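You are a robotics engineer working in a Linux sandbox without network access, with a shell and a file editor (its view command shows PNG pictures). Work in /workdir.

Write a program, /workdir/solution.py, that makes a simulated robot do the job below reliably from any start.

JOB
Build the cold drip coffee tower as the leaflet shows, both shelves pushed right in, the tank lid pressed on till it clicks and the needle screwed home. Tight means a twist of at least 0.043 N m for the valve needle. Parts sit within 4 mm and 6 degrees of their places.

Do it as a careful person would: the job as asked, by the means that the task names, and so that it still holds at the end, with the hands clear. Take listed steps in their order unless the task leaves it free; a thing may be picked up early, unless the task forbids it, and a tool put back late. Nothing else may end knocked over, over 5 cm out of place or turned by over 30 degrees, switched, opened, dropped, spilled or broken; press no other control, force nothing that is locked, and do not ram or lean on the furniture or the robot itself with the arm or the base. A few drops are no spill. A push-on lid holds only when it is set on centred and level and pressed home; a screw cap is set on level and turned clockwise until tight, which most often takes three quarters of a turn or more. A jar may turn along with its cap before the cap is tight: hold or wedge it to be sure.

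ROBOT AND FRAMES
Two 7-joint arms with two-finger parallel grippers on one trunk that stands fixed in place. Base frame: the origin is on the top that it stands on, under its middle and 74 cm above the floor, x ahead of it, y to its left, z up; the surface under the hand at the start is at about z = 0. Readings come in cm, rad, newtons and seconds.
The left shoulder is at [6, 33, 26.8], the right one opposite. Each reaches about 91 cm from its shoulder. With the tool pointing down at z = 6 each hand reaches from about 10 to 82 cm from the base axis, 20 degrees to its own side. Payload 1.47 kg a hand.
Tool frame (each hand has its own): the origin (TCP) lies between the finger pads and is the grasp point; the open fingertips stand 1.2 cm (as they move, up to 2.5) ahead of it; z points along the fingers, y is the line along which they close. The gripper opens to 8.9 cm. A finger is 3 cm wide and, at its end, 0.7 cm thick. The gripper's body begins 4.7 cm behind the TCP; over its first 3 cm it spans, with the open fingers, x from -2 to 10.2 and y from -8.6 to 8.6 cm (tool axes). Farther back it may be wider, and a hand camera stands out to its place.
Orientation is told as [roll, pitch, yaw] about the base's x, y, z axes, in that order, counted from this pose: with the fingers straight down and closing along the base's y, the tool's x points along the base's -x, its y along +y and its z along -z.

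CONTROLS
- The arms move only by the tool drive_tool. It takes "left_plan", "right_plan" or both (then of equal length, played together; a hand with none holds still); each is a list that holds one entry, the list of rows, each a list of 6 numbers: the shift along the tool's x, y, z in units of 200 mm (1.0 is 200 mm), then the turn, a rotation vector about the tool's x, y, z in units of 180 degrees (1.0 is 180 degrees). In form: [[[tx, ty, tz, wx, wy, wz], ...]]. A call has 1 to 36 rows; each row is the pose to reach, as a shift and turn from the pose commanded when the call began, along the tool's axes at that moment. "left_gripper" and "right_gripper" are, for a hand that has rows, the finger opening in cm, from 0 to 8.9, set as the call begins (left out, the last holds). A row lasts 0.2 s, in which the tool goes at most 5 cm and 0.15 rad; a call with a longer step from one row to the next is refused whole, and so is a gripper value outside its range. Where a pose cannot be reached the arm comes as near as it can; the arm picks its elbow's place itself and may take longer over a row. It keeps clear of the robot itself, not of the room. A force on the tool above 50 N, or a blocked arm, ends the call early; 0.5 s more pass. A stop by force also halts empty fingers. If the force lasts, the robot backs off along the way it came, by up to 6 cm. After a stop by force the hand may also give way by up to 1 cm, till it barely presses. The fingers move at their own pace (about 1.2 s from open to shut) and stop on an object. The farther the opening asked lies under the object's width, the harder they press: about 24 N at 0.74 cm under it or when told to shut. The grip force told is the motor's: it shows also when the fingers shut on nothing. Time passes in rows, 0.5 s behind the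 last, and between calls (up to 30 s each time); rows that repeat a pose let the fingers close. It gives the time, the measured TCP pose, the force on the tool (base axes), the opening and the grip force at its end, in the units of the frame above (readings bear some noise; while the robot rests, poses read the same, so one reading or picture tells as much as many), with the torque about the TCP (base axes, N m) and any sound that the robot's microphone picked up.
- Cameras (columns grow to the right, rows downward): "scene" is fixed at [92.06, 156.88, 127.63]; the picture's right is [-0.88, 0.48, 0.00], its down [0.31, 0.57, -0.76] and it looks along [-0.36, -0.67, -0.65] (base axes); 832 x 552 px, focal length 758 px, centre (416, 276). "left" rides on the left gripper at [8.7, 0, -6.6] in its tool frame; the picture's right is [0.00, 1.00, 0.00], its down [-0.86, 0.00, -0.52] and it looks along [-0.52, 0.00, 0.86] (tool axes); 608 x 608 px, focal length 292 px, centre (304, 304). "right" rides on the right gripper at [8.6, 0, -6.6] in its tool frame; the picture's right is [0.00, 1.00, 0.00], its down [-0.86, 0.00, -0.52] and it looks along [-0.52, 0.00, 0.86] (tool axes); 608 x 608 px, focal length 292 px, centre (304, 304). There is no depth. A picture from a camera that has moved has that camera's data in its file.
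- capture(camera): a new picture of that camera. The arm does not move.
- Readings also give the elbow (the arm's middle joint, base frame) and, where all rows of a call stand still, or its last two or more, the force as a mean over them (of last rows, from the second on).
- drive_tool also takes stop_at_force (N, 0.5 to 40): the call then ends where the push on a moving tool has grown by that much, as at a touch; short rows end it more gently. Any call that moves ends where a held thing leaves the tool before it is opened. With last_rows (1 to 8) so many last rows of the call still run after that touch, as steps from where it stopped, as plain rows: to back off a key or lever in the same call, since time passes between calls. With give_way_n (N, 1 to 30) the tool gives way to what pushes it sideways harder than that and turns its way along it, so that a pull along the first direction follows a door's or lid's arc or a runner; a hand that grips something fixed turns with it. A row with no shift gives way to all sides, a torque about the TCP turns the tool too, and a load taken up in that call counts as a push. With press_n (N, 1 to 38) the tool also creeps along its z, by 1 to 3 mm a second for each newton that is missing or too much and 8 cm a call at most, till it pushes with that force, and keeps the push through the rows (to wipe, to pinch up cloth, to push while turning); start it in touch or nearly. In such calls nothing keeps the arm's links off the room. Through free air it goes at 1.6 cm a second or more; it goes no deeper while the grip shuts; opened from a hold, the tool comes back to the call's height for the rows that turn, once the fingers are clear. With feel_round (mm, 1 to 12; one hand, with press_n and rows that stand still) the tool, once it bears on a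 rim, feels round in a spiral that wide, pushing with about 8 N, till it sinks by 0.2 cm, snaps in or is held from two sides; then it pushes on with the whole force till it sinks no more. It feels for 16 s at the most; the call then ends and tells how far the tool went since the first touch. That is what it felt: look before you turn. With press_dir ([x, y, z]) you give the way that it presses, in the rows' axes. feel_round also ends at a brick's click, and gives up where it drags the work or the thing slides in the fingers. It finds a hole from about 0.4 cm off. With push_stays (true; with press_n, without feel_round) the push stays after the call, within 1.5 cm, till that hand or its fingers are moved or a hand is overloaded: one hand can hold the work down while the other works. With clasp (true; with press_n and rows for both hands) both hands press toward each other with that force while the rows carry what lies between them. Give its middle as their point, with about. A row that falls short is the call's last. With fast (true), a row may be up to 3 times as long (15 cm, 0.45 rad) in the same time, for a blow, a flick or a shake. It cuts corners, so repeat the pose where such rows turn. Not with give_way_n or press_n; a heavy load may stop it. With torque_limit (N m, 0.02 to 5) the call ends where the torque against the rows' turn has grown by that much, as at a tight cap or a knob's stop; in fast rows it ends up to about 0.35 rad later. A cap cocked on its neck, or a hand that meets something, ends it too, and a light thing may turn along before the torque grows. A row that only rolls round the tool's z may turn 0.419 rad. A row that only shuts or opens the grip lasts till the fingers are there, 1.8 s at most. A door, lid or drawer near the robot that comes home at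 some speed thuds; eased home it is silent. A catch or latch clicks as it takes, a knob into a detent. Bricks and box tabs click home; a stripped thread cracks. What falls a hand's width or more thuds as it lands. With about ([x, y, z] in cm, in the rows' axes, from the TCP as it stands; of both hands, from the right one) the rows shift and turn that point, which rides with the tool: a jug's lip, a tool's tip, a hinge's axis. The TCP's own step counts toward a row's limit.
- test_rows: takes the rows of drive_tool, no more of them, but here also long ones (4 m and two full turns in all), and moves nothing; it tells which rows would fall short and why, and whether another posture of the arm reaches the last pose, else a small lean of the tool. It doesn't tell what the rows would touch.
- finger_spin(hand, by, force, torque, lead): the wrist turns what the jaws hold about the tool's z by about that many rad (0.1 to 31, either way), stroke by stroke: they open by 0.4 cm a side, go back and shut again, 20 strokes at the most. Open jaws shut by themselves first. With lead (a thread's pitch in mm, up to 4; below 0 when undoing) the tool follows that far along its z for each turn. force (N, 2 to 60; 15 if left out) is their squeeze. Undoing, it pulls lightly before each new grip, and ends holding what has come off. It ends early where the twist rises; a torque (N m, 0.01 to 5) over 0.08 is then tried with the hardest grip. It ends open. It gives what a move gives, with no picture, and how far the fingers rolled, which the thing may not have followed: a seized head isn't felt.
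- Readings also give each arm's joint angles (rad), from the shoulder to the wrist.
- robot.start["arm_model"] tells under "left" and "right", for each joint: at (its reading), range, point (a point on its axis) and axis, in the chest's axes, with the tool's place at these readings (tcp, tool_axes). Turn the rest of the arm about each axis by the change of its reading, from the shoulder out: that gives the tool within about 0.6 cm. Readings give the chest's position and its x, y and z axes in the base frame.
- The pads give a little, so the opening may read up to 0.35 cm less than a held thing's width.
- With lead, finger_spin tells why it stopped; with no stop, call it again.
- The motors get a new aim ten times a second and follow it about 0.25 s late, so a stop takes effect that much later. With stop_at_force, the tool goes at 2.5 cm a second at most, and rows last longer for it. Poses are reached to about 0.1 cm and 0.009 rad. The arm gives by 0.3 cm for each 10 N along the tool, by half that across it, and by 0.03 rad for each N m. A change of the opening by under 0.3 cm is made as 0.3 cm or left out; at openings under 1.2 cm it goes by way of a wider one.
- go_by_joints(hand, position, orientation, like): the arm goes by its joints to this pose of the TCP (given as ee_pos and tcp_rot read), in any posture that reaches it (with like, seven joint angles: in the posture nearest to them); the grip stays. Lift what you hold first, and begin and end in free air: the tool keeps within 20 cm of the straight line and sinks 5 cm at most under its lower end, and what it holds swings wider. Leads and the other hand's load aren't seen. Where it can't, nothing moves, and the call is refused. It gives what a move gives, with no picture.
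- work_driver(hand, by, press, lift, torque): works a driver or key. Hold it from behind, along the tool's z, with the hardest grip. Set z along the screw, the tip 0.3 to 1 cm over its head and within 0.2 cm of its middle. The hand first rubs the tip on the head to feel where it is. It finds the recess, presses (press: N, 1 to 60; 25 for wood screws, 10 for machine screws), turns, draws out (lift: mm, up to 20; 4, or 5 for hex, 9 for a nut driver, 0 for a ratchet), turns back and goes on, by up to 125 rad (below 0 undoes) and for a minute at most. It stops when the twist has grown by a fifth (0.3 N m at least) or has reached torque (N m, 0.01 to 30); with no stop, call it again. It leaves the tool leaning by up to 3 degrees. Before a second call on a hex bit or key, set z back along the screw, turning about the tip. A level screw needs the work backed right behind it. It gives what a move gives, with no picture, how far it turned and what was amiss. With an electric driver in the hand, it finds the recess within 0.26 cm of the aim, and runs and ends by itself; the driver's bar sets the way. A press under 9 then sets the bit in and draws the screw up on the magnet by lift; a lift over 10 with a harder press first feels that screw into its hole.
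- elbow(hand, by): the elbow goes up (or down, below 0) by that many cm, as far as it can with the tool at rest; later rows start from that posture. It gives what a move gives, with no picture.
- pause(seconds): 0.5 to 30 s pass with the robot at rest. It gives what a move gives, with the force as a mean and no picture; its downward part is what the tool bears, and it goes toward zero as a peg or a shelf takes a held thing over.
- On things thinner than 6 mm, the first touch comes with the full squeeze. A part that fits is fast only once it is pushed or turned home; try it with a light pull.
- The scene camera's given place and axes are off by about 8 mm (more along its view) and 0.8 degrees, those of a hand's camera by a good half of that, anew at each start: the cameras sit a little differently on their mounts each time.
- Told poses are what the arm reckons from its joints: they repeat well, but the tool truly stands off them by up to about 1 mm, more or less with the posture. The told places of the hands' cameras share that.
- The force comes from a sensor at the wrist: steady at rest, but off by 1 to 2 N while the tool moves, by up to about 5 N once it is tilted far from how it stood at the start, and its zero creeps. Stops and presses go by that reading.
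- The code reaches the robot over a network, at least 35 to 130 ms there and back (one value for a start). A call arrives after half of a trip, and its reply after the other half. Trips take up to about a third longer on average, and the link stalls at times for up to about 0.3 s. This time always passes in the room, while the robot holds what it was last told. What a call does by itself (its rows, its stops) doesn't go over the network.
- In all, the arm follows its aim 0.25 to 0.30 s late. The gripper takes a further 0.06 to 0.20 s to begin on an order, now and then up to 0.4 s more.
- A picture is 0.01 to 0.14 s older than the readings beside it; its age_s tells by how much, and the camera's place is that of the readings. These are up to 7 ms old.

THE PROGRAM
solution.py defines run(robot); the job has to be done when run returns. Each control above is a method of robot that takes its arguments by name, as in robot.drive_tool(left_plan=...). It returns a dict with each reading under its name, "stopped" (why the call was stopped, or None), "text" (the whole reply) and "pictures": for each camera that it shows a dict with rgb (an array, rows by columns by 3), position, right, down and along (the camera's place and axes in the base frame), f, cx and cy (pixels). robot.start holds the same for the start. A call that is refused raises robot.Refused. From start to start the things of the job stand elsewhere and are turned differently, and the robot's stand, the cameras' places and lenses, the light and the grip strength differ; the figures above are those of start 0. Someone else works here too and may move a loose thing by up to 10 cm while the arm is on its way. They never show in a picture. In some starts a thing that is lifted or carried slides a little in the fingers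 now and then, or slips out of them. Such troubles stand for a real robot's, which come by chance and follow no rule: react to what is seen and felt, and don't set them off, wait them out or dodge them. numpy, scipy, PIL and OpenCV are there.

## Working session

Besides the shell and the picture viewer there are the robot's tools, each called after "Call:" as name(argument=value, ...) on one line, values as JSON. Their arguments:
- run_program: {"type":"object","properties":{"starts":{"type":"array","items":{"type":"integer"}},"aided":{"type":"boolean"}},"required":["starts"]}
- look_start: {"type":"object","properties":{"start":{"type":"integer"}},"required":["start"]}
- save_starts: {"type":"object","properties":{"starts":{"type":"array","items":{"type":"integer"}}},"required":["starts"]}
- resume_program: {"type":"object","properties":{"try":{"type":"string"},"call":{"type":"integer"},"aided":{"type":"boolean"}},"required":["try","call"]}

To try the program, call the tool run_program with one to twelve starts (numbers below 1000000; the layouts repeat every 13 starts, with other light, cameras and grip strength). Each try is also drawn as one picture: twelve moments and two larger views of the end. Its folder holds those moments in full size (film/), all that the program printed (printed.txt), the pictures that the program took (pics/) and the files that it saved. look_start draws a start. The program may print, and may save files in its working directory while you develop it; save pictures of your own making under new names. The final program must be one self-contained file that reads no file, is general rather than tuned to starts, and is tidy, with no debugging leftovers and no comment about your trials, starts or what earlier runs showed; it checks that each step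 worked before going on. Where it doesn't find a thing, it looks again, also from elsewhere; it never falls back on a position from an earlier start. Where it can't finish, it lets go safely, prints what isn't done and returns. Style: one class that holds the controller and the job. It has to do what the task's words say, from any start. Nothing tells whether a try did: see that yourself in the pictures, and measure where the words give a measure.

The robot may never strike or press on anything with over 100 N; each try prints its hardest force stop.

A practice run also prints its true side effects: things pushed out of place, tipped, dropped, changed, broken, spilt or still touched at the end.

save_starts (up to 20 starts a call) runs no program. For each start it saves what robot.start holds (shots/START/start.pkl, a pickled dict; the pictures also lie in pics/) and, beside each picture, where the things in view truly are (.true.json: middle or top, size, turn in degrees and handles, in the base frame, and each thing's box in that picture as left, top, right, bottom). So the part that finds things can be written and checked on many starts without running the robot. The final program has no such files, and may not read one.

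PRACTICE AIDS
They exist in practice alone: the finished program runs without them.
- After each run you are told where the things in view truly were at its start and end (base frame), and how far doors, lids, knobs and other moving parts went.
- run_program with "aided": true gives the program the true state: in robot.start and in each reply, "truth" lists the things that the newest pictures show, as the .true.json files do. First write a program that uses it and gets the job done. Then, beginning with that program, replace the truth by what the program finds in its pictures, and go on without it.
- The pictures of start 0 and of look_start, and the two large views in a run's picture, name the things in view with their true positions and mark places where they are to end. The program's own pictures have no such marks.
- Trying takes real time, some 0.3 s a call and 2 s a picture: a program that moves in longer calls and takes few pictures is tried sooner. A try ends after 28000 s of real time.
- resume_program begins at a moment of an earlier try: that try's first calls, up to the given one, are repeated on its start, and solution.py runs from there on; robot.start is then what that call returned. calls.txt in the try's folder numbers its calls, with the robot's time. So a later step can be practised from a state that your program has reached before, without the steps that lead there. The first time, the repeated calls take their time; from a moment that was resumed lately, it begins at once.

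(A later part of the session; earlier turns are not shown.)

```bash
cd /workdir; cat dev/dbg.py dev/full.py dev/slip.py dev/build.py dev/ed.py dev/ov.py dev/holds.py dev/fake.py dev/k.py; ls runs | tail -5; ls runs/053* 
```

```text
import pickle,time,os,glob,traceback
import job
from job import *
np.set_printoptions(precision=2,suppress=True,linewidth=200)
def fmt(a):
    if isinstance(a,np.ndarray) and a.shape==(4,4): return f"[{a[0,3]:.2f} {a[1,3]:.2f} {a[2,3]:.2f} y{np.degrees(yaw_of(a)):.1f} t{np.degrees(np.arccos(min(1,abs(a[2,2])))):.1f}]"
    if isinstance(a,(float,np.floating)): return f"{a:.2f}"
    return str(a)
class Dbg(Job):
    ncall=0; loud=False
    def __init__(s,robot):
        Job.__init__(s,robot); job.print=s.say
    def note(s,*a):
        t=' '.join([f"#{s.ncall}",*map(fmt,a)])
        open('log.txt','a').write(t+'\n')
        if s.loud: print(t)
    def say(s,*a):
        s.note(*a)
        if not s.loud: print(' '.join([f"#{s.ncall}",*map(fmt,a)])[:170])
    def call(s,control,**a):
        before=s.reading('joint angles'); n=s.state.get('time')
        try: o=Job.call(s,control,**a)
        except (RuntimeError,s.robot.Refused) as e:
            s.ncall+=isinstance(e,RuntimeError); (s.note if 'no way' in str(e) else s.say)('CALL',control,str(e)[:150]); s.note('   from',before,'to',np.array(a.get('like',0))); raise
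        s.ncall+=1
        if control=='go_by_joints':
            q=s.reading('joint angles'); d=np.abs(s.arm_balls(q)[1]-s.arm_balls(np.array(a['like']))[1]).max()
            if o['stopped'] or d>5: s.say('GO off by',d,'from',before,'plan',np.array(a['like']),'got',q,o['stopped'])
        if control=='capture' and a['camera']=='scene': pickle.dump(o['pictures']['scene'],open('scene.pkl','wb'))
        elif control=='capture':
            h=a['camera']; pic=dict(o['pictures'][h]); pic.update(truth=o.get('truth'),tool=s.measured(h),opening=float(s.reading('opening',h)),hand=h,q=s.reading('joint angles',h),things=dict(s.things),held=s.held,hold=s.hold,mount=s.mounts[h])
            pic['rgb']=cv2.imencode('.png',np.ascontiguousarray(pic['rgb']))[1]
            pickle.dump(pic,open(f'v{s.ncall:03d}.pkl','wb'))
        x=s.extra()
        if any(w in x for w in('leant','heard: th','heard: cr','passed its limit','above','blocked','left the','short by')): s.say('!!',control,x)
        return o
    def extra(s):
        x=[l[:160] for l in s.state['text'].split('\n') if not l.startswith(('time','left_','right_','chest','left joints','right joints','hardest'))]
        return ' / '.join(x).replace('the force on the tool changed by as much as was asked; the commanded pose now lies on the row','FORCE')
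    def sh(s,tag=''):
        h=s.hand; o=s.state
        s.say(f"{tag} p{o[h+'_ee_pos']} e{s.measured()[:3,3]-s.aim[:3,3]} F{o[h+'_ft_force']} T{o[h+'_torque']} w{o[h+'_opening']} g{o[h+'_gripper_force']} {s.extra()}")
    def ts(s,*ks):
        tr=s.state.get('truth') or []
        if tr: s.note('   TRUE',' | '.join(f"{t['name'].split()[-1]} {t['centre'][:2]} z{t['foot_top_z']} y{t['yaw']} t{t['tilt']}" for t in tr if t['name'].split()[-1] in ks))
    def check_hold(s,view):
        s.ts(kind_of(s.held)); Job.check_hold(s,view); s.note('   belief',s.measured()@s.hold)
    def check_seat(s,name):
        try: Job.check_seat(s,name)
        finally: s.ts(kind_of(name))
    def save(s,name):
        d={k:v for k,v in s.__dict__.items() if k not in('robot','state')}
        pickle.dump(d,open(f'st_{name.replace(" ","")}.pkl','wb')); s.note('SAVED',name,s.state['time'])
    def restore(s,run,name):
        s.__dict__.update(pickle.load(open(f'/workdir/runs/{run}/st_{name.replace(" ","")}.pkl','rb')))
    def lose(s):
        s.say('LOST',s.held,s.measured()@s.hold); Job.lose(s)
    def hunt(s,name,last):
        try: Job.hunt(s,name,last)
        finally: s.ts(kind_of(name))
    def assemble(s,name): s.save(name); Job.assemble(s,name)
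    def shelf_is_in(s,name):
        r=Job.shelf_is_in(s,name); s.ts('shelf','tank','base','needle'); return r
    def screw_needle(s): s.save('screw'); Job.screw_needle(s)
    def rest(s,name):
        for n in ORDER[ORDER.index(name):]:
            s.sounds=''; s.assemble(n)
            if n=='lid': s.persist('lid',s.press_lid)
        s.persist('needle',s.screw_needle); s.persist('shelves',s.push_shelves); s.park()
    def attempt(s,f,*a):
        t=time.process_time()
        try: f(*a); s.say('DONE',f'cpu {time.process_time()-t:.0f}')
        except RuntimeError as e: s.say('GAVE UP',e,[x.name for x in traceback.extract_tb(e.__traceback__)[1:]])
import sys
sys.path.insert(0,'/workdir/dev')
from dbg import *
def run(robot):
    s=Dbg(robot); s.attempt(s.work)
import sys
sys.path.insert(0,'/workdir/dev')
from dbg import *
class Slip(Dbg):
    def plan(s,n):
        s.r=np.random.default_rng(int(abs(s.state['left_joint angles'][0]+s.state['right_joint angles'][1])*1e4)+int(s.state['pictures']['scene']['rgb'].sum()%1000))
        s.slips={str(k):str(s.r.choice(['lift','carry'])) for k in s.r.choice(ORDER,n,replace=False)}; s.say('SLIPS',s.slips)
    def fall(s):
        name=s.held; del s.slips[name]; s.say('INJECT',name,s.measured()@s.hold); s.held=None
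        s.line(shifted(s.aim,UP*.5+.5*heading(s.r.uniform(0,6.3))),opening=min(8.9,s.width+2.5),hold=3); s.held=name; s.lose()
    def back_out(s):
        if s.held and s.slips.get(s.held)=='lift' and s.ways_out:
            s.line(shifted(s.aim,UP*s.r.uniform(0,5))); s.fall()
        Dbg.back_out(s)
    def travel(s,way):
        if s.held and s.slips.get(s.held)=='carry':
            Dbg.travel(s,[way[0],way[0]+(way[1]-way[0])*s.r.uniform(.1,.7)]); s.fall()
        return Dbg.travel(s,way)
def run(robot):
    s=Slip(robot); s.plan(2); s.attempt(s.work)
"""Merges core.py, see.py and job.py into one self-contained solution."""
import ast,re,sys
HEAD='''"""Builds the cold drip coffee tower.

Lengths are in cm. Each part is modelled as a stack of slabs; it is found by its colour and measured by
fitting the model's edges to the pictures of the hand's camera. One arm does the building, along ways that
are planned round the things found, and each step is checked by sight or touch before the next.
"""
from contextlib import suppress
from functools import lru_cache

import cv2
import numpy as np
from scipy.spatial import ConvexHull
from scipy.spatial.transform import Rotation
'''
consts,funcs,inits,methods=[],[],[],[]
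for fn in ('core','see','job'):
    src=open(f'/workdir/dev/{fn}.py').read(); lines=src.split('\n'); drop=set()
    for n in ast.walk(ast.parse(src)):
        if isinstance(n,ast.Expr) and isinstance(n.value,ast.Call) and getattr(n.value.func,'attr','')=='note': drop|=set(range(n.lineno-1,n.end_lineno))
        if isinstance(n,ast.FunctionDef) and n.name=='note': drop|=set(range(n.lineno-1,n.end_lineno+1))
        if isinstance(n,(ast.Import,ast.ImportFrom)): drop|=set(range(n.lineno-1,n.end_lineno))
    src='\n'.join(l for i,l in enumerate(lines) if i not in drop)
    top,cls=re.split(r'^class (?:Core|See|Job)\b.*\n',src,flags=re.M)
    funcs.append(top.strip('\n'))
    m=re.match(r'    def __init__\(self, robot\):\n(.*?)\n\n(.*)',cls,flags=re.S)
    inits+=[l for l in m.group(1).split('\n') if 'super()' not in l]
    methods.append(m.group(2).strip('\n'))
titles=['geometry and the robot','the shapes of things, and how they look','how the parts are gripped and where they belong']
out=HEAD+'\n'+'\n\n\n'.join(f'# ---- {t} ----\n\n{f}' for t,f in zip(titles,funcs))
out+='\n\n\nclass TowerBuilder:\n    """Drives the robot through the whole job."""\n\n    def __init__(self, robot):\n'+'\n'.join(inits)+'\n\n'+'\n\n'.join(methods)
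out+='\n\n\ndef run(robot):\n    TowerBuilder(robot).work()\n'
compile(out,'solution.py','exec')
open(sys.argv[1] if len(sys.argv)>1 else '/workdir/solution.py','w').write(out)
print(len(out.split('\n')),'lines; longest',max(map(len,out.split('\n'))))
def sub(fn,a,b):
    fn='/workdir/dev/'+fn; s=open(fn).read(); assert s.count(a)==1,(fn,a,s.count(a)); open(fn,'w').write(s.replace(a,b))
def method(fn,name,new):
    """replace a whole method"""
    import re
    fn='/workdir/dev/'+fn; s=open(fn).read(); i=s.index(f'    def {name}(self'); m=re.search(r'\n\n(    def |    # ----|    @|\n)|\Z',s[i:]); j=i+m.start()
    open(fn,'w').write(s[:i]+new.strip('\n')+(s[j:] if j<len(s) else '\n'))
"""ov.py run call[:name,name[:zoom]] ... -> /tmp/a.png ; overlays of the program's own belief"""
import sys,glob; sys.path.insert(0,'/workdir/dev')
from offline import *
from job import *
def load(run,call):
    d=sorted(glob.glob(f'/workdir/runs/{int(run):03d}_*'))[0] if '_' not in str(run) else glob.glob(f'/workdir/runs/*{run}')[0]
    p=pickle.load(open(f'{d}/v{int(call):03d}.pkl','rb'))
    if p['rgb'].ndim<3: p['rgb']=cv2.imdecode(p['rgb'],1)
    p['run']=d
    return p
@lru_cache(None)
def tints_of(d):
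    s=Job(R()); st=int(d.split('start')[1])%13; s.robot.start=pickle.load(open(f'/workdir/shots/{st}/start.pkl','rb'))
    for f in sorted(glob.glob(d+'/v*.pkl'))[:2]:
        p=load(d.split('/')[-1],f[-7:-4]); del p['run']; setup(p,s)
    return s.table_tints
class R:
    class Refused(Exception): pass
    def __init__(r): r.start=pickle.load(open('/workdir/shots/0/start.pkl','rb'))
    def capture(r,camera):
        p=r.p; T=p['tool']
        return {'pictures':{camera:p},camera+'_ee_pos':T[:3,3],camera+'_tcp_rot':Rotation.from_matrix(T[:3,:3]@TOOL_DOWN).as_euler('xyz'),camera+'_opening':p['opening'],camera+'_joint angles':p['q']}
def setup(p,s=None):
    s=s or Job(R()); s.robot.p=p
    if p['hand'] not in s.table_tints and 'run' in p: s.table_tints.update(tints_of(p['run']))
    pass; s.hand=p['hand']; s.things=dict(p['things']); s.held=p['held']; s.hold=p['hold']; s.mounts[s.hand]=p['mount']
    return s,s.look()
def crop(s,v,p,items,size=500,pad=14,dots=True):
    pts=[s.project(v,apply(T,s.visible_edges(v,n,T)[:,:3])) for n,T in items]
    allp=np.vstack(pts+[np.zeros((0,2))])
    if len(allp): c=(allp.min(0)+allp.max(0))/2; h=np.ptp(allp,axis=0).max()/2+pad
    else: c=np.array([304,304]); h=304
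    z=size/2/h; M=np.array([[z,0,size/2-z*c[0]],[0,z,size/2-z*c[1]]])
    im=cv2.warpAffine(np.ascontiguousarray(p['rgb']),M,(size,size),flags=cv2.INTER_CUBIC)
    if dots:
        for q,col in zip(pts,[(255,0,0),(0,255,0),(255,0,255),(0,255,255)]*4):
            for x,y in q@M[:,:2].T+M[:,2]: cv2.circle(im,(int(round(x*16)),int(round(y*16))),14,col,-1,cv2.LINE_AA,4)
    return im
def sheet(ims,cols=3,fn='/tmp/a.png'):
    cols=min(cols,len(ims)); ims=ims+[np.zeros_like(ims[0])]*(-len(ims)%cols)
    cv2.imwrite(fn,np.vstack([np.hstack(ims[i:i+cols]) for i in range(0,len(ims),cols)])[...,::-1])
if __name__=='__main__':
    ims=[]
    for a in sys.argv[2:]:
        c,*r=a.split(':'); p=load(sys.argv[1],c); s,v=setup(p); names=r[0].replace('_',' ').split(',') if r else []
        ims.append(crop(s,v,p,[(n,v['tool']@s.hold if n==s.held else s.things[n]) for n in names],dots=len(r)<2))
    sheet(ims)
"""collects the check_hold views of all logged runs"""
import sys,os,re; sys.path.insert(0,'/workdir/dev')
from ov import *
np.set_printoptions(precision=2,suppress=True,linewidth=200)
def cases(kind,pat=('044','048','051','05[3-9]','06')):
    for d in sorted(x for q in pat for x in glob.glob(f'/workdir/runs/{q}*')):
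        if not os.path.exists(d+'/log.txt'): continue
        seen=set()
        for l in open(d+'/log.txt'):
            m=re.match(r'#(\d+) hold (.*?) [\d.]+ \[',l)
            if m and kind_of(m.group(2))==kind and m.group(1) not in seen and os.path.exists(f'{d}/v{int(m.group(1)):03d}.pkl'):
                seen.add(m.group(1)); yield d.split('/')[-1],int(m.group(1))
def truth(p,pose):
    k=kind_of(p['held']); T=[t for t in p['truth'] or [] if t['name'].split()[-1]==k]
    mid=apply(pose,UP*height_of(k)/2 if k!='shelf' else (0,-1.6,.5))
    if not T: return None
    t=min(T,key=lambda t:np.linalg.norm(np.array(t['centre'])-mid)); e=np.array(t['centre'])-mid
    return (e,t['tilt']) if np.linalg.norm(e)<4 else None
"""Kinematic stand-in for the robot, with perfect perception."""
import pickle,time,copy,types
import job
from job import *
np.set_printoptions(precision=2,suppress=True,linewidth=200)
LAY=pickle.load(open('/workdir/dev/layouts.pkl','rb'))
LAY[2]['leaflet']=standing((8.5,65.6,0),np.radians(84))@AT_REST['leaflet']
for L in LAY.values() if isinstance(LAY,dict) else LAY: L['leaflet']=standing(L['leaflet'][:3,3]*[1,1,0],yaw_of(L['leaflet']))@frame((0,-2.12,0))@AT_REST['leaflet']; L['lower shelf']=L.pop('first shelf'); L['upper shelf']=L.pop('second shelf')
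class Robot:
    class Refused(Exception): pass
    def __init__(r,st):
        r.start=pickle.load(open(f'/workdir/shots/{st}/start.pkl','rb')); r.k=Core(r); r.log=[]; r.w={h:8.9 for h in HANDS}; r.width=None; r.dist=0
        r.q={h:np.array(r.start[h+'_joint angles']) for h in HANDS}; r.T={h:r.k.measured(h) for h in HANDS}
        for h in HANDS:
            lo,hi=np.transpose(r.start['arm_model'][h]['range']); r.k.chains[h].update(low=lo-.1,high=hi+.1)
    def reply(r,text='',stopped=None):
        o=dict(text=text,stopped=stopped,heard='snap')
        for h in HANDS:
            T=r.T[h]; o.update({h+'_ee_pos':T[:3,3].copy(),h+'_tcp_rot':Rotation.from_matrix(T[:3,:3]@TOOL_DOWN).as_euler('xyz'),h+'_joint angles':r.q[h].copy(),h+'_opening':r.w[h],h+'_ft_force':np.zeros(3),h+'_torque':np.array([0,0,.1*(r.w[h]<3)]),h+'_gripper_force':9})
        return o
    def go_by_joints(r,hand,position,orientation,like):
        r.dist+=np.abs(like-r.q[hand]).max(); r.log+=[(hand,q) for q in np.linspace(r.q[hand],like,8)]
        r.q[hand]=np.array(like); r.T[hand]=frame(position,Rotation.from_euler('xyz',orientation).as_matrix()@TOOL_DOWN); return r.reply()
    def drive_tool(r,**a):
        for h in HANDS:
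            if h+'_plan' not in a: continue
            T0=r.T[h]; r.k.hand=h
            if h+'_gripper' in a: r.w[h]=max(a[h+'_gripper'],r.width or 0) if a[h+'_gripper']<r.w[h] else a[h+'_gripper']
            for row in np.array(a[h+'_plan'][0]):
                G=T0@frame(row[:3]*20,Rotation.from_rotvec(row[3:]*np.pi).as_matrix())
                q,ok=r.k.inverse(G[None],r.q[h][None],6)
                if not ok[0] or np.abs(q[0]-r.q[h]).max()>1.5: return r.reply('short by')
                r.q[h]=q[0]; r.T[h]=G; r.log.append((h,q[0]))
        return r.reply()
def fake(cls):
    class Fake(cls):
        def __init__(s,st,true=None):
            cls.__init__(s,Robot(st)); s.true=copy.deepcopy(true or LAY[st%13]); s.looks=[]
        def grip(s,w):
            s.robot.width=None if w>s.robot.w[s.hand] else job.GRIPS[kind_of(s.now)][0] if w==0 and s.picking else None
            return cls.grip(s,w)
        picking=False
        def grasp(s,name,*a,**k):
            s.now=name; s.picking=True
            try:
                g=cls.grasp(s,name,*a,**k)
                if name=='base' or (g[2,2]>-.99 and name in SEATS and name!='needle'): print('   grasp',name,g[:3,3],g[2,0].round(2))
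                return g
            finally: s.picking=False
        def drag_base(s,spot): s.now='drag'; print('   drag',s.things['base'][:2,3],spot[:2],s.reach_to(spot).round()); cls.drag_base(s,spot); s.true['base']=s.things['base']
        def set_down(s,*b): print('   set down',s.held,s.hand); cls.set_down(s,*b)
        def travel(s,way):
            if way[0][5]*way[-1][5]<0: s.odd=s.odd+[s.now.replace(' ','')[:7]+'*'*bool(s.held)+'+-'[int(way[-1][5]<0)]]
            return cls.travel(s,way)
        odd=[]
        def view_point(s,*a):
            n,s.now=s.now,''; v=cls.view_point(s,*a); s.now=n; s.nov+=not v; return v
        nov=0
        def choose(s,routes,opening,near=(),costs=0.,least=.3):
            try: return cls.choose(s,routes,opening,near,costs,least)
            except RuntimeError:
                if s.now!='':
                    R=np.array(routes); g=s.hand_gap(R.reshape(-1,4,4),opening,near).reshape(R.shape[:2]); i=g.min(1).argmax()
                    sh=s.chains[s.hand]['points'][0]; out=[]
                    for P in R[i]:
                        q,c=s.postures(np.tile(P,(200,1,1,1)),s.guesses(np.tile(P,(200,1,1))),opening); out.append(f"r{np.linalg.norm(P[:2,3]-sh[:2]):.0f}z{P[2,3]:.0f}:{c.min():.1f}({(c<50).sum()})")
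                    print('   FAIL',s.now,s.held,'handgap',g[i],*out)
                raise
        def screw_needle(s): s.now='needle'; s.picking=True; cls.screw_needle(s); s.picking=False
        seen=()
        def shelf_is_in(s,name): s.now='push'; cls.shelf_is_in(s,name); r=name in s.seen; s.seen=s.seen+(name,); return r
        def choose_front(s): s.now='front'; cls.choose_front(s)
        def look(s,c=None): s.looks.append((s.hand,s.measured())); return dict(hand=s.hand,tool=s.measured())
        def search(s,views,name,near=None,fall=0): return (0.,None) if fall else (1.,s.true[name] if name in s.true else s.things[name])
        def fit(s,views,name,pose,*a,**k): return pose,s.mounts[s.hand],1.
    return Fake
import sys,os; sys.path.insert(0,'/workdir/dev'); os.environ['OMP_NUM_THREADS']='1'
from fake import *
import traceback
F=fake(Job)
for st in map(int,sys.argv[1:]):
    s=F(st); t=time.time(); s.now=''
    try:
        s.build()
        print(st,'ok',len(s.looks),'missed views',s.nov,f'{time.time()-t:.0f}s dist {s.robot.dist:.0f}',*s.odd,flush=True)
    except RuntimeError as e: print(st,'FAILED',s.now,s.held,e,[f.name for f in traceback.extract_tb(e.__traceback__)[2:]],flush=True)
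053_start84
053_start85
053_start86
053_start87
053_start88
runs/053_start68:
calls.txt
film
film.png
log.txt
pics
printed.txt
scene.pkl
solution.py
st_basket.pkl
st_carafe.pkl
st_collar.pkl
st_firstupright.pkl
st_glass.pkl
st_lid.pkl
st_lowershelf.pkl
st_needle.pkl
st_nozzle.pkl
st_plate.pkl
st_ring.pkl
st_screw.pkl
st_secondupright.pkl
st_tank.pkl
st_uppershelf.pkl
v008.pkl
v012.pkl
v019.pkl
v024.pkl
v027.pkl
v034.pkl
v036.pkl
v038.pkl
v044.pkl
v049.pkl
v052.pkl
v056.pkl
v059.pkl
v062.pkl
v065.pkl
v077.pkl
v080.pkl
v093.pkl
v095.pkl
v098.pkl
v101.pkl
v104.pkl
v109.pkl
v112.pkl
v118.pkl
v129.pkl
v133.pkl
v136.pkl
v142.pkl
v153.pkl
v158.pkl
v168.pkl
v178.pkl
v183.pkl
v196.pkl
v206.pkl
v213.pkl
v216.pkl
v221.pkl
v229.pkl
v232.pkl
v237.pkl
v240.pkl
v247.pkl
v258.pkl
v262.pkl
v265.pkl
v271.pkl
v282.pkl
v286.pkl
v289.pkl
v296.pkl
v307.pkl
v310.pkl
v313.pkl
v319.pkl
v330.pkl
v337.pkl
v340.pkl
v347.pkl
v355.pkl
v358.pkl
v364.pkl
v367.pkl
v374.pkl
v385.pkl
v390.pkl
v393.pkl
v400.pkl
v411.pkl
v415.pkl
v418.pkl
v424.pkl
v435.pkl
v453.pkl
v456.pkl
v477.pkl
v488.pkl
v512.pkl
v526.pkl
v645.pkl
v649.pkl
v651.pkl

runs/053_start70:
calls.txt
film
film.png
log.txt
pics
printed.txt
scene.pkl
solution.py
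st_carafe.pkl
st_firstupright.pkl
st_ring.pkl
v009.pkl
v013.pkl
v017.pkl
v019.pkl
v022.pkl
v027.pkl
v029.pkl
v033.pkl
v037.pkl
v041.pkl
v043.pkl
v047.pkl
v050.pkl
v053.pkl
v056.pkl
v061.pkl
v072.pkl
v075.pkl
v078.pkl
v082.pkl
v085.pkl
v088.pkl
v091.pkl
v096.pkl
v107.pkl
v113.pkl

runs/053_start74:
calls.txt
film
film.png
log.txt
pics
printed.txt
scene.pkl
solution.py
st_basket.pkl
st_carafe.pkl
st_collar.pkl
st_firstupright.pkl
st_glass.pkl
st_lid.pkl
st_lowershelf.pkl
st_needle.pkl
st_nozzle.pkl
st_plate.pkl
st_ring.pkl
st_screw.pkl
st_secondupright.pkl
st_tank.pkl
st_uppershelf.pkl
v008.pkl
v012.pkl
v018.pkl
v020.pkl
v022.pkl
v030.pkl
v032.pkl
v036.pkl
v042.pkl
v046.pkl
v052.pkl
v056.pkl
v059.pkl
v063.pkl
v066.pkl
v073.pkl
v084.pkl
v094.pkl
v097.pkl
v105.pkl
v116.pkl
v126.pkl
v136.pkl
v146.pkl
v152.pkl
v159.pkl
v169.pkl
v179.pkl
v182.pkl
v192.pkl
v200.pkl
v203.pkl
v214.pkl
v217.pkl
v225.pkl
v236.pkl
v242.pkl
v245.pkl
v252.pkl
v263.pkl
v275.pkl
v278.pkl
v287.pkl
v298.pkl
v311.pkl
v314.pkl
v322.pkl
v333.pkl
v337.pkl
v340.pkl
v346.pkl
v354.pkl
v357.pkl
v360.pkl
v363.pkl
v370.pkl
v381.pkl
v387.pkl
v390.pkl
v398.pkl
v409.pkl
v414.pkl
v417.pkl
v424.pkl
v435.pkl
v448.pkl
v451.pkl
v459.pkl
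v462.pkl
v477.pkl
v482.pkl
v601.pkl
v604.pkl
v606.pkl

runs/053_start80:
calls.txt
film
film.png
log.txt
pics
printed.txt
scene.pkl
solution.py
st_basket.pkl
st_carafe.pkl
st_collar.pkl
st_firstupright.pkl
st_glass.pkl
st_lid.pkl
st_lowershelf.pkl
st_needle.pkl
st_nozzle.pkl
st_plate.pkl
st_ring.pkl
st_screw.pkl
st_secondupright.pkl
st_tank.pkl
st_uppershelf.pkl
v009.pkl
v013.pkl
v026.pkl
v038.pkl
v042.pkl
v048.pkl
v050.pkl
v054.pkl
v060.pkl
v065.pkl
v068.pkl
v072.pkl
v075.pkl
v080.pkl
v083.pkl
v090.pkl
v101.pkl
v105.pkl
v108.pkl
v115.pkl
v126.pkl
v130.pkl
v140.pkl
v150.pkl
v153.pkl
v166.pkl
v176.pkl
v182.pkl
v185.pkl
v192.pkl
v200.pkl
v203.pkl
v208.pkl
v211.pkl
v218.pkl
v229.pkl
v233.pkl
v236.pkl
v243.pkl
v254.pkl
v261.pkl
v264.pkl
v275.pkl
v286.pkl
v291.pkl
v294.pkl
v303.pkl
v314.pkl
v320.pkl
v323.pkl
v329.pkl
v336.pkl
v340.pkl
v343.pkl
v347.pkl
v350.pkl
v356.pkl
v367.pkl
v372.pkl
v375.pkl
v382.pkl
v393.pkl
v398.pkl
v401.pkl
v408.pkl
v419.pkl
v434.pkl
v437.pkl
v448.pkl
v460.pkl
v464.pkl
v587.pkl
v590.pkl
v592.pkl

runs/053_start81:
calls.txt
film
film.png
log.txt
pics
printed.txt
scene.pkl
solution.py
st_basket.pkl
st_carafe.pkl
st_collar.pkl
st_firstupright.pkl
st_glass.pkl
st_lid.pkl
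st_lowershelf.pkl
st_needle.pkl
st_nozzle.pkl
st_plate.pkl
st_ring.pkl
st_screw.pkl
st_secondupright.pkl
st_tank.pkl
st_uppershelf.pkl
v008.pkl
v012.pkl
v021.pkl
v025.pkl
v028.pkl
v035.pkl
v039.pkl
v043.pkl
v049.pkl
v053.pkl
v056.pkl
v068.pkl
v071.pkl
v084.pkl
v087.pkl
v090.pkl
v093.pkl
v096.pkl
v101.pkl
v104.pkl
v107.pkl
v113.pkl
v124.pkl
v127.pkl
v145.pkl
v156.pkl
v168.pkl
v171.pkl
v177.pkl
v188.pkl
v193.pkl
v203.pkl
v213.pkl
v218.pkl
v231.pkl
v241.pkl
v245.pkl
v248.pkl
v255.pkl
v263.pkl
v266.pkl
v271.pkl
v274.pkl
v282.pkl
v293.pkl
v297.pkl
v300.pkl
v307.pkl
v318.pkl
v323.pkl
v326.pkl
v334.pkl
v346.pkl
v349.pkl
v352.pkl
v358.pkl
v369.pkl
v374.pkl
v377.pkl
v382.pkl
v390.pkl
v393.pkl
v397.pkl
v400.pkl
v407.pkl
v418.pkl
v423.pkl
v426.pkl
v434.pkl
v445.pkl
v449.pkl
v452.pkl
v458.pkl
v469.pkl
v488.pkl
v491.pkl
v516.pkl
v534.pkl
v549.pkl
v554.pkl
v677.pkl
v681.pkl
v683.pkl

runs/053_start82:
calls.txt
film
film.png
log.txt
pics
printed.txt
scene.pkl
solution.py
st_basket.pkl
st_carafe.pkl
st_collar.pkl
st_firstupright.pkl
st_glass.pkl
st_lid.pkl
st_lowershelf.pkl
st_needle.pkl
st_nozzle.pkl
st_plate.pkl
st_ring.pkl
st_screw.pkl
st_secondupright.pkl
st_tank.pkl
st_uppershelf.pkl
v009.pkl
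v012.pkl
v016.pkl
v018.pkl
v021.pkl
v028.pkl
v030.pkl
v033.pkl
v037.pkl
v041.pkl
v044.pkl
v048.pkl
v051.pkl
v055.pkl
v058.pkl
v064.pkl
v075.pkl
v079.pkl
v082.pkl
v085.pkl
v088.pkl
v092.pkl
v095.pkl
v100.pkl
v111.pkl
v117.pkl
v127.pkl
v137.pkl
v142.pkl
v150.pkl
v160.pkl
v165.pkl
v168.pkl
v174.pkl
v182.pkl
v185.pkl
v188.pkl
v191.pkl
v198.pkl
v209.pkl
v213.pkl
v216.pkl
v225.pkl
v236.pkl
v241.pkl
v244.pkl
v252.pkl
v263.pkl
v267.pkl
v270.pkl
v277.pkl
v288.pkl
v295.pkl
v298.pkl
v309.pkl
v312.pkl
v318.pkl
v326.pkl
v329.pkl
v333.pkl
v336.pkl
v342.pkl
v353.pkl
v357.pkl
v360.pkl
v366.pkl
v377.pkl
v382.pkl
v385.pkl
v392.pkl
v403.pkl
v415.pkl
v418.pkl
v426.pkl
v438.pkl
v442.pkl
v561.pkl
v564.pkl
v566.pkl

runs/053_start83:
calls.txt
film
film.png
log.txt
pics
printed.txt
scene.pkl
solution.py
st_basket.pkl
st_carafe.pkl
st_collar.pkl
st_firstupright.pkl
st_glass.pkl
st_lid.pkl
st_lowershelf.pkl
st_needle.pkl
st_nozzle.pkl
st_plate.pkl
st_ring.pkl
st_screw.pkl
st_secondupright.pkl
st_tank.pkl
st_uppershelf.pkl
v009.pkl
v012.pkl
v017.pkl
v019.pkl
v023.pkl
v029.pkl
v032.pkl
v035.pkl
v039.pkl
v043.pkl
v046.pkl
v050.pkl
v053.pkl
v056.pkl
v059.pkl
v064.pkl
v075.pkl
v078.pkl
v081.pkl
v085.pkl
v088.pkl
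v091.pkl
v094.pkl
v099.pkl
v110.pkl
v116.pkl
v126.pkl
v136.pkl
v141.pkl
v151.pkl
v161.pkl
v166.pkl
v169.pkl
v176.pkl
v184.pkl
v187.pkl
v201.pkl
v204.pkl
v214.pkl
v225.pkl
v238.pkl
v241.pkl
v248.pkl
v259.pkl
v263.pkl
v266.pkl
v272.pkl
v283.pkl
v287.pkl
v290.pkl
v296.pkl
v307.pkl
v312.pkl
v315.pkl
v323.pkl
v330.pkl
v334.pkl
v337.pkl
v344.pkl
v347.pkl
v356.pkl
v367.pkl
v370.pkl
v373.pkl
v379.pkl
v390.pkl
v394.pkl
v397.pkl
v403.pkl
v414.pkl
v429.pkl
v432.pkl
v441.pkl
v445.pkl
v460.pkl
v464.pkl
v591.pkl
v595.pkl
v597.pkl

runs/053_start84:
calls.txt
film
film.png
log.txt
pics
printed.txt
scene.pkl
solution.py
st_carafe.pkl
st_firstupright.pkl
st_ring.pkl
v006.pkl
v011.pkl
v015.pkl
v017.pkl
v019.pkl
v022.pkl
v030.pkl
v033.pkl
v035.pkl
v040.pkl
v043.pkl
v054.pkl
v057.pkl
v063.pkl
v066.pkl
v069.pkl
v077.pkl
v080.pkl
v090.pkl
v101.pkl
v104.pkl
v107.pkl
v112.pkl
v123.pkl
v128.pkl

runs/053_start85:
calls.txt
film
film.png
log.txt
pics
printed.txt
scene.pkl
solution.py
st_basket.pkl
st_carafe.pkl
st_collar.pkl
st_firstupright.pkl
st_glass.pkl
st_lid.pkl
st_lowershelf.pkl
st_needle.pkl
st_nozzle.pkl
st_plate.pkl
st_ring.pkl
st_screw.pkl
st_secondupright.pkl
st_tank.pkl
st_uppershelf.pkl
v009.pkl
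v013.pkl
v019.pkl
v021.pkl
v024.pkl
v030.pkl
v032.pkl
v035.pkl
v039.pkl
v044.pkl
v047.pkl
v050.pkl
v053.pkl
v057.pkl
v060.pkl
v065.pkl
v076.pkl
v080.pkl
v083.pkl
v089.pkl
v092.pkl
v095.pkl
v098.pkl
v104.pkl
v115.pkl
v120.pkl
v130.pkl
v140.pkl
v146.pkl
v156.pkl
v166.pkl
v171.pkl
v174.pkl
v179.pkl
v182.pkl
v186.pkl
v189.pkl
v195.pkl
v203.pkl
v206.pkl
v211.pkl
v214.pkl
v220.pkl
v237.pkl
v242.pkl
v245.pkl
v251.pkl
v271.pkl
v275.pkl
v278.pkl
v284.pkl
v296.pkl
v300.pkl
v303.pkl
v311.pkl
v322.pkl
v326.pkl
v329.pkl
v335.pkl
v343.pkl
v346.pkl
v350.pkl
v353.pkl
v360.pkl
v371.pkl
v374.pkl
v377.pkl
v383.pkl
v394.pkl
v397.pkl
v400.pkl
v406.pkl
v417.pkl
v429.pkl
v432.pkl
v448.pkl
v460.pkl
v470.pkl
v593.pkl
v597.pkl
v599.pkl

runs/053_start86:
calls.txt
film
film.png
log.txt
pics
printed.txt
scene.pkl
solution.py
st_basket.pkl
st_carafe.pkl
st_collar.pkl
st_firstupright.pkl
st_glass.pkl
st_lowershelf.pkl
st_nozzle.pkl
st_plate.pkl
st_ring.pkl
st_secondupright.pkl
st_uppershelf.pkl
v009.pkl
v012.pkl
v018.pkl
v020.pkl
v023.pkl
v027.pkl
v029.pkl
v031.pkl
v036.pkl
v041.pkl
v044.pkl
v047.pkl
v050.pkl
v055.pkl
v058.pkl
v065.pkl
v076.pkl
v080.pkl
v083.pkl
v089.pkl
v100.pkl
v105.pkl
v116.pkl
v126.pkl
v131.pkl
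v141.pkl
v151.pkl
v155.pkl
v158.pkl
v164.pkl
v172.pkl
v175.pkl
v182.pkl
v185.pkl
v192.pkl
v203.pkl
v207.pkl
v210.pkl
v216.pkl
v227.pkl
v231.pkl
v234.pkl
v240.pkl
v251.pkl
v255.pkl
v258.pkl
v264.pkl
v275.pkl
v284.pkl
v287.pkl
v297.pkl
v305.pkl
v308.pkl
v312.pkl
v315.pkl
v322.pkl
v327.pkl
v330.pkl
v334.pkl
v337.pkl
v339.pkl
v344.pkl
v346.pkl
v349.pkl
v355.pkl
v358.pkl
v361.pkl
v367.pkl
v373.pkl
v379.pkl
v383.pkl
v391.pkl
v397.pkl
v403.pkl
v409.pkl

runs/053_start87:
calls.txt
film
film.png
log.txt
pics
printed.txt
scene.pkl
solution.py
st_basket.pkl
st_carafe.pkl
st_collar.pkl
st_firstupright.pkl
st_glass.pkl
st_lid.pkl
st_lowershelf.pkl
st_needle.pkl
st_nozzle.pkl
st_plate.pkl
st_ring.pkl
st_screw.pkl
st_secondupright.pkl
st_tank.pkl
st_uppershelf.pkl
v009.pkl
v013.pkl
v019.pkl
v021.pkl
v023.pkl
v029.pkl
v032.pkl
v036.pkl
v042.pkl
v046.pkl
v052.pkl
v056.pkl
v059.pkl
v063.pkl
v066.pkl
v072.pkl
v083.pkl
v107.pkl
v128.pkl
v131.pkl
v140.pkl
v151.pkl
v161.pkl
v171.pkl
v181.pkl
v187.pkl
v194.pkl
v204.pkl
v216.pkl
v219.pkl
v229.pkl
v237.pkl
v240.pkl
v252.pkl
v255.pkl
v262.pkl
v273.pkl
v278.pkl
v281.pkl
v289.pkl
v300.pkl
v313.pkl
v316.pkl
v325.pkl
v336.pkl
v347.pkl
v350.pkl
v358.pkl
v369.pkl
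v373.pkl
v376.pkl
v382.pkl
v390.pkl
v393.pkl
v396.pkl
v399.pkl
v407.pkl
v418.pkl
v425.pkl
v428.pkl
v433.pkl
v436.pkl
v441.pkl
v456.pkl
v459.pkl
v463.pkl
v480.pkl
v483.pkl
v490.pkl
v501.pkl
v506.pkl
v509.pkl
v517.pkl
v528.pkl
v542.pkl
v545.pkl
v553.pkl
v557.pkl
v571.pkl
v576.pkl
v699.pkl
v702.pkl
v704.pkl

runs/053_start88:
calls.txt
film
film.png
log.txt
pics
printed.txt
scene.pkl
solution.py
st_basket.pkl
st_carafe.pkl
st_collar.pkl
st_firstupright.pkl
st_glass.pkl
st_lid.pkl
st_lowershelf.pkl
st_needle.pkl
st_nozzle.pkl
st_plate.pkl
st_ring.pkl
st_screw.pkl
st_secondupright.pkl
st_tank.pkl
st_uppershelf.pkl
v008.pkl
v012.pkl
v019.pkl
v023.pkl
v026.pkl
v033.pkl
v035.pkl
v038.pkl
v044.pkl
v050.pkl
v053.pkl
v061.pkl
v065.pkl
v067.pkl
v071.pkl
v074.pkl
v078.pkl
v081.pkl
v088.pkl
v099.pkl
v102.pkl
v105.pkl
v110.pkl
v121.pkl
v127.pkl
v137.pkl
v147.pkl
v152.pkl
v164.pkl
v174.pkl
v179.pkl
v182.pkl
v189.pkl
v197.pkl
v200.pkl
v204.pkl
v207.pkl
v210.pkl
v213.pkl
v217.pkl
v220.pkl
v227.pkl
v238.pkl
v244.pkl
v247.pkl
v256.pkl
v276.pkl
v280.pkl
v283.pkl
v290.pkl
v302.pkl
v308.pkl
v311.pkl
v319.pkl
v330.pkl
v338.pkl
v341.pkl
v349.pkl
v357.pkl
v360.pkl
v366.pkl
v369.pkl
v377.pkl
v388.pkl
v393.pkl
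v396.pkl
v404.pkl
v415.pkl
v420.pkl
v423.pkl
v430.pkl
v441.pkl
v445.pkl
v448.pkl
v457.pkl
v469.pkl
v473.pkl
v592.pkl
v595.pkl
v597.pkl
```

```bash
cd /workdir; cp -r dev dev_old5; grep -n "SAVED nozzle" -A45 runs/053_start86/log.txt | cut -c1-220; sed -n 315,335p runs/053_start86/calls.txt | cut -c1-200
```

```text
152:#308 SAVED nozzle 539.20
153-#312 refit nozzle 0.68 [0.01 0.   0.  ] [63.31 54.81 0.00 y0.0 t0.0]
154-#312 flipped 0.38
155-#315 refit nozzle 0.52 [0.05 0.   0.  ] [63.36 54.81 0.00 y0.0 t0.0]
156-#315 flipped 0.21
157-#316 grip nozzle 5.08 27.8 [-0.07 -0.    0.01]
158-#322    TRUE nozzle [42.8, 23.4] z[27.8, 30.1] y68.0 t0
159-#322 hold nozzle 0.32 [-0.3   0.01 -0.  ] [-0.01  0.    0.  ]
160-#322 hold nozzle 0.38 [ 0.27 -0.    0.13] [ 0.04 -0.68  0.  ]
161-#322    belief [42.94 23.57 28.49 y-137.4 t0.2]
162-#322 refit upper shelf 0.84 [-0.01  0.06  0.  ] [38.32 19.36 22.15 y42.2 t0.0]
163-#322 LOST nozzle [38.34 19.38 28.57 y-137.4 t0.1]
164-#323 CALL drive_tool it slipped out of the fingers
165-#323    from [ 0.28 -0.34 -0.02  2.12 -0.01  1.36 -2.14] to 0
166-#323 nozzle: it slipped out of the fingers
167-#327 berth nozzle 0.00 [np.float64(0.0)]
168-#327 recognise nozzle 0:0.26 90:0.22 180:0.13
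169-#327 recognise nozzle 0:0.26 90:0.21 180:0.12
170-#330 berth nozzle 0.39 [np.float64(0.0)]
171-#330 recognise nozzle 0:0.19 90:0.25 180:0.17
172-#334 recognise nozzle 0:0.05 90:0.09 180:0.04
173-#337 recognise nozzle 0:0.08 90:0.00 180:0.02
174-#339 recognise nozzle 0:0.14 90:0.28 180:0.20
175-#344 recognise nozzle 0:0.02 90:0.03 180:0.03
176-#346 recognise nozzle 0:0.13 90:0.24 180:0.07
177-#346 recognise nozzle 0:0.13 90:0.24 180:0.12
178-#349 recognise nozzle 0:0.14 90:0.37 180:0.11
179-#355 recognise nozzle 0:0.04 90:0.46 180:0.04
180-#355 hunted nozzle [36.74 37.99 2.59 y-124.4 t90.0]
181-#355    TRUE nozzle [39.2, 20.4] z[23.2, 25.5] y70.0 t0
182-#358 refit nozzle 0.19 [ 0.02 -0.03  0.  ] [36.76 37.96 2.59 y-124.0 t90.0]
183-#361 recognise nozzle 0:0.04 90:0.48 180:0.05
184-#367 recognise nozzle 0:0.04 90:0.30 180:0.03
185-#373 recognise nozzle 0:0.10 90:0.49 180:0.13
186-#379 recognise nozzle 0:0.04 90:0.45 180:0.03
187-#379 hunted nozzle [36.63 38.11 2.59 y-119.4 t90.0]
188-#379    TRUE nozzle [39.2, 20.4] z[23.2, 25.5] y70.0 t0
189-#383 refit nozzle 0.30 [-0.08 -0.06  0.  ] [36.55 38.05 2.59 y-117.7 t90.0]
190-#386 grip nozzle 1.51 27.8 [ 0.01 -0.03  0.02]
191-#386 missed nozzle [ 0.01 -0.03  0.02] 1.51
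192-#391 recognise nozzle 0:0.16 90:0.30 180:0.17
193-#397 recognise nozzle 0:0.06 90:0.32 180:0.03
194-#403 recognise nozzle 0:0.14 90:0.44 180:0.15
195-#409 recognise nozzle 0:0.05 90:0.44 180:0.03
196-#409 hunted nozzle [38.48 37.14 2.59 y-117.3 t90.0]
197-#409    TRUE nozzle [39.2, 20.4] z[23.2, 25.5] y70.0 t0
315 549.9 s capture
316 552.2 s drive_tool
317 554.2 s drive_tool
318 555.7 s drive_tool
319 558.7 s go_by_joints
320 560.6 s go_by_joints
321 561.5 s go_by_joints
322 561.6 s capture
323 563.4 s drive_tool
324 564.8 s drive_tool
325 567.1 s go_by_joints
326 569.1 s go_by_joints
327 569.2 s capture
328 574.3 s go_by_joints
329 576.0 s go_by_joints
330 576.2 s capture
331 579.9 s go_by_joints
332 581.3 s go_by_joints
333 582.7 s go_by_joints
334 582.8 s capture
335 587.9 s go_by_joints
```

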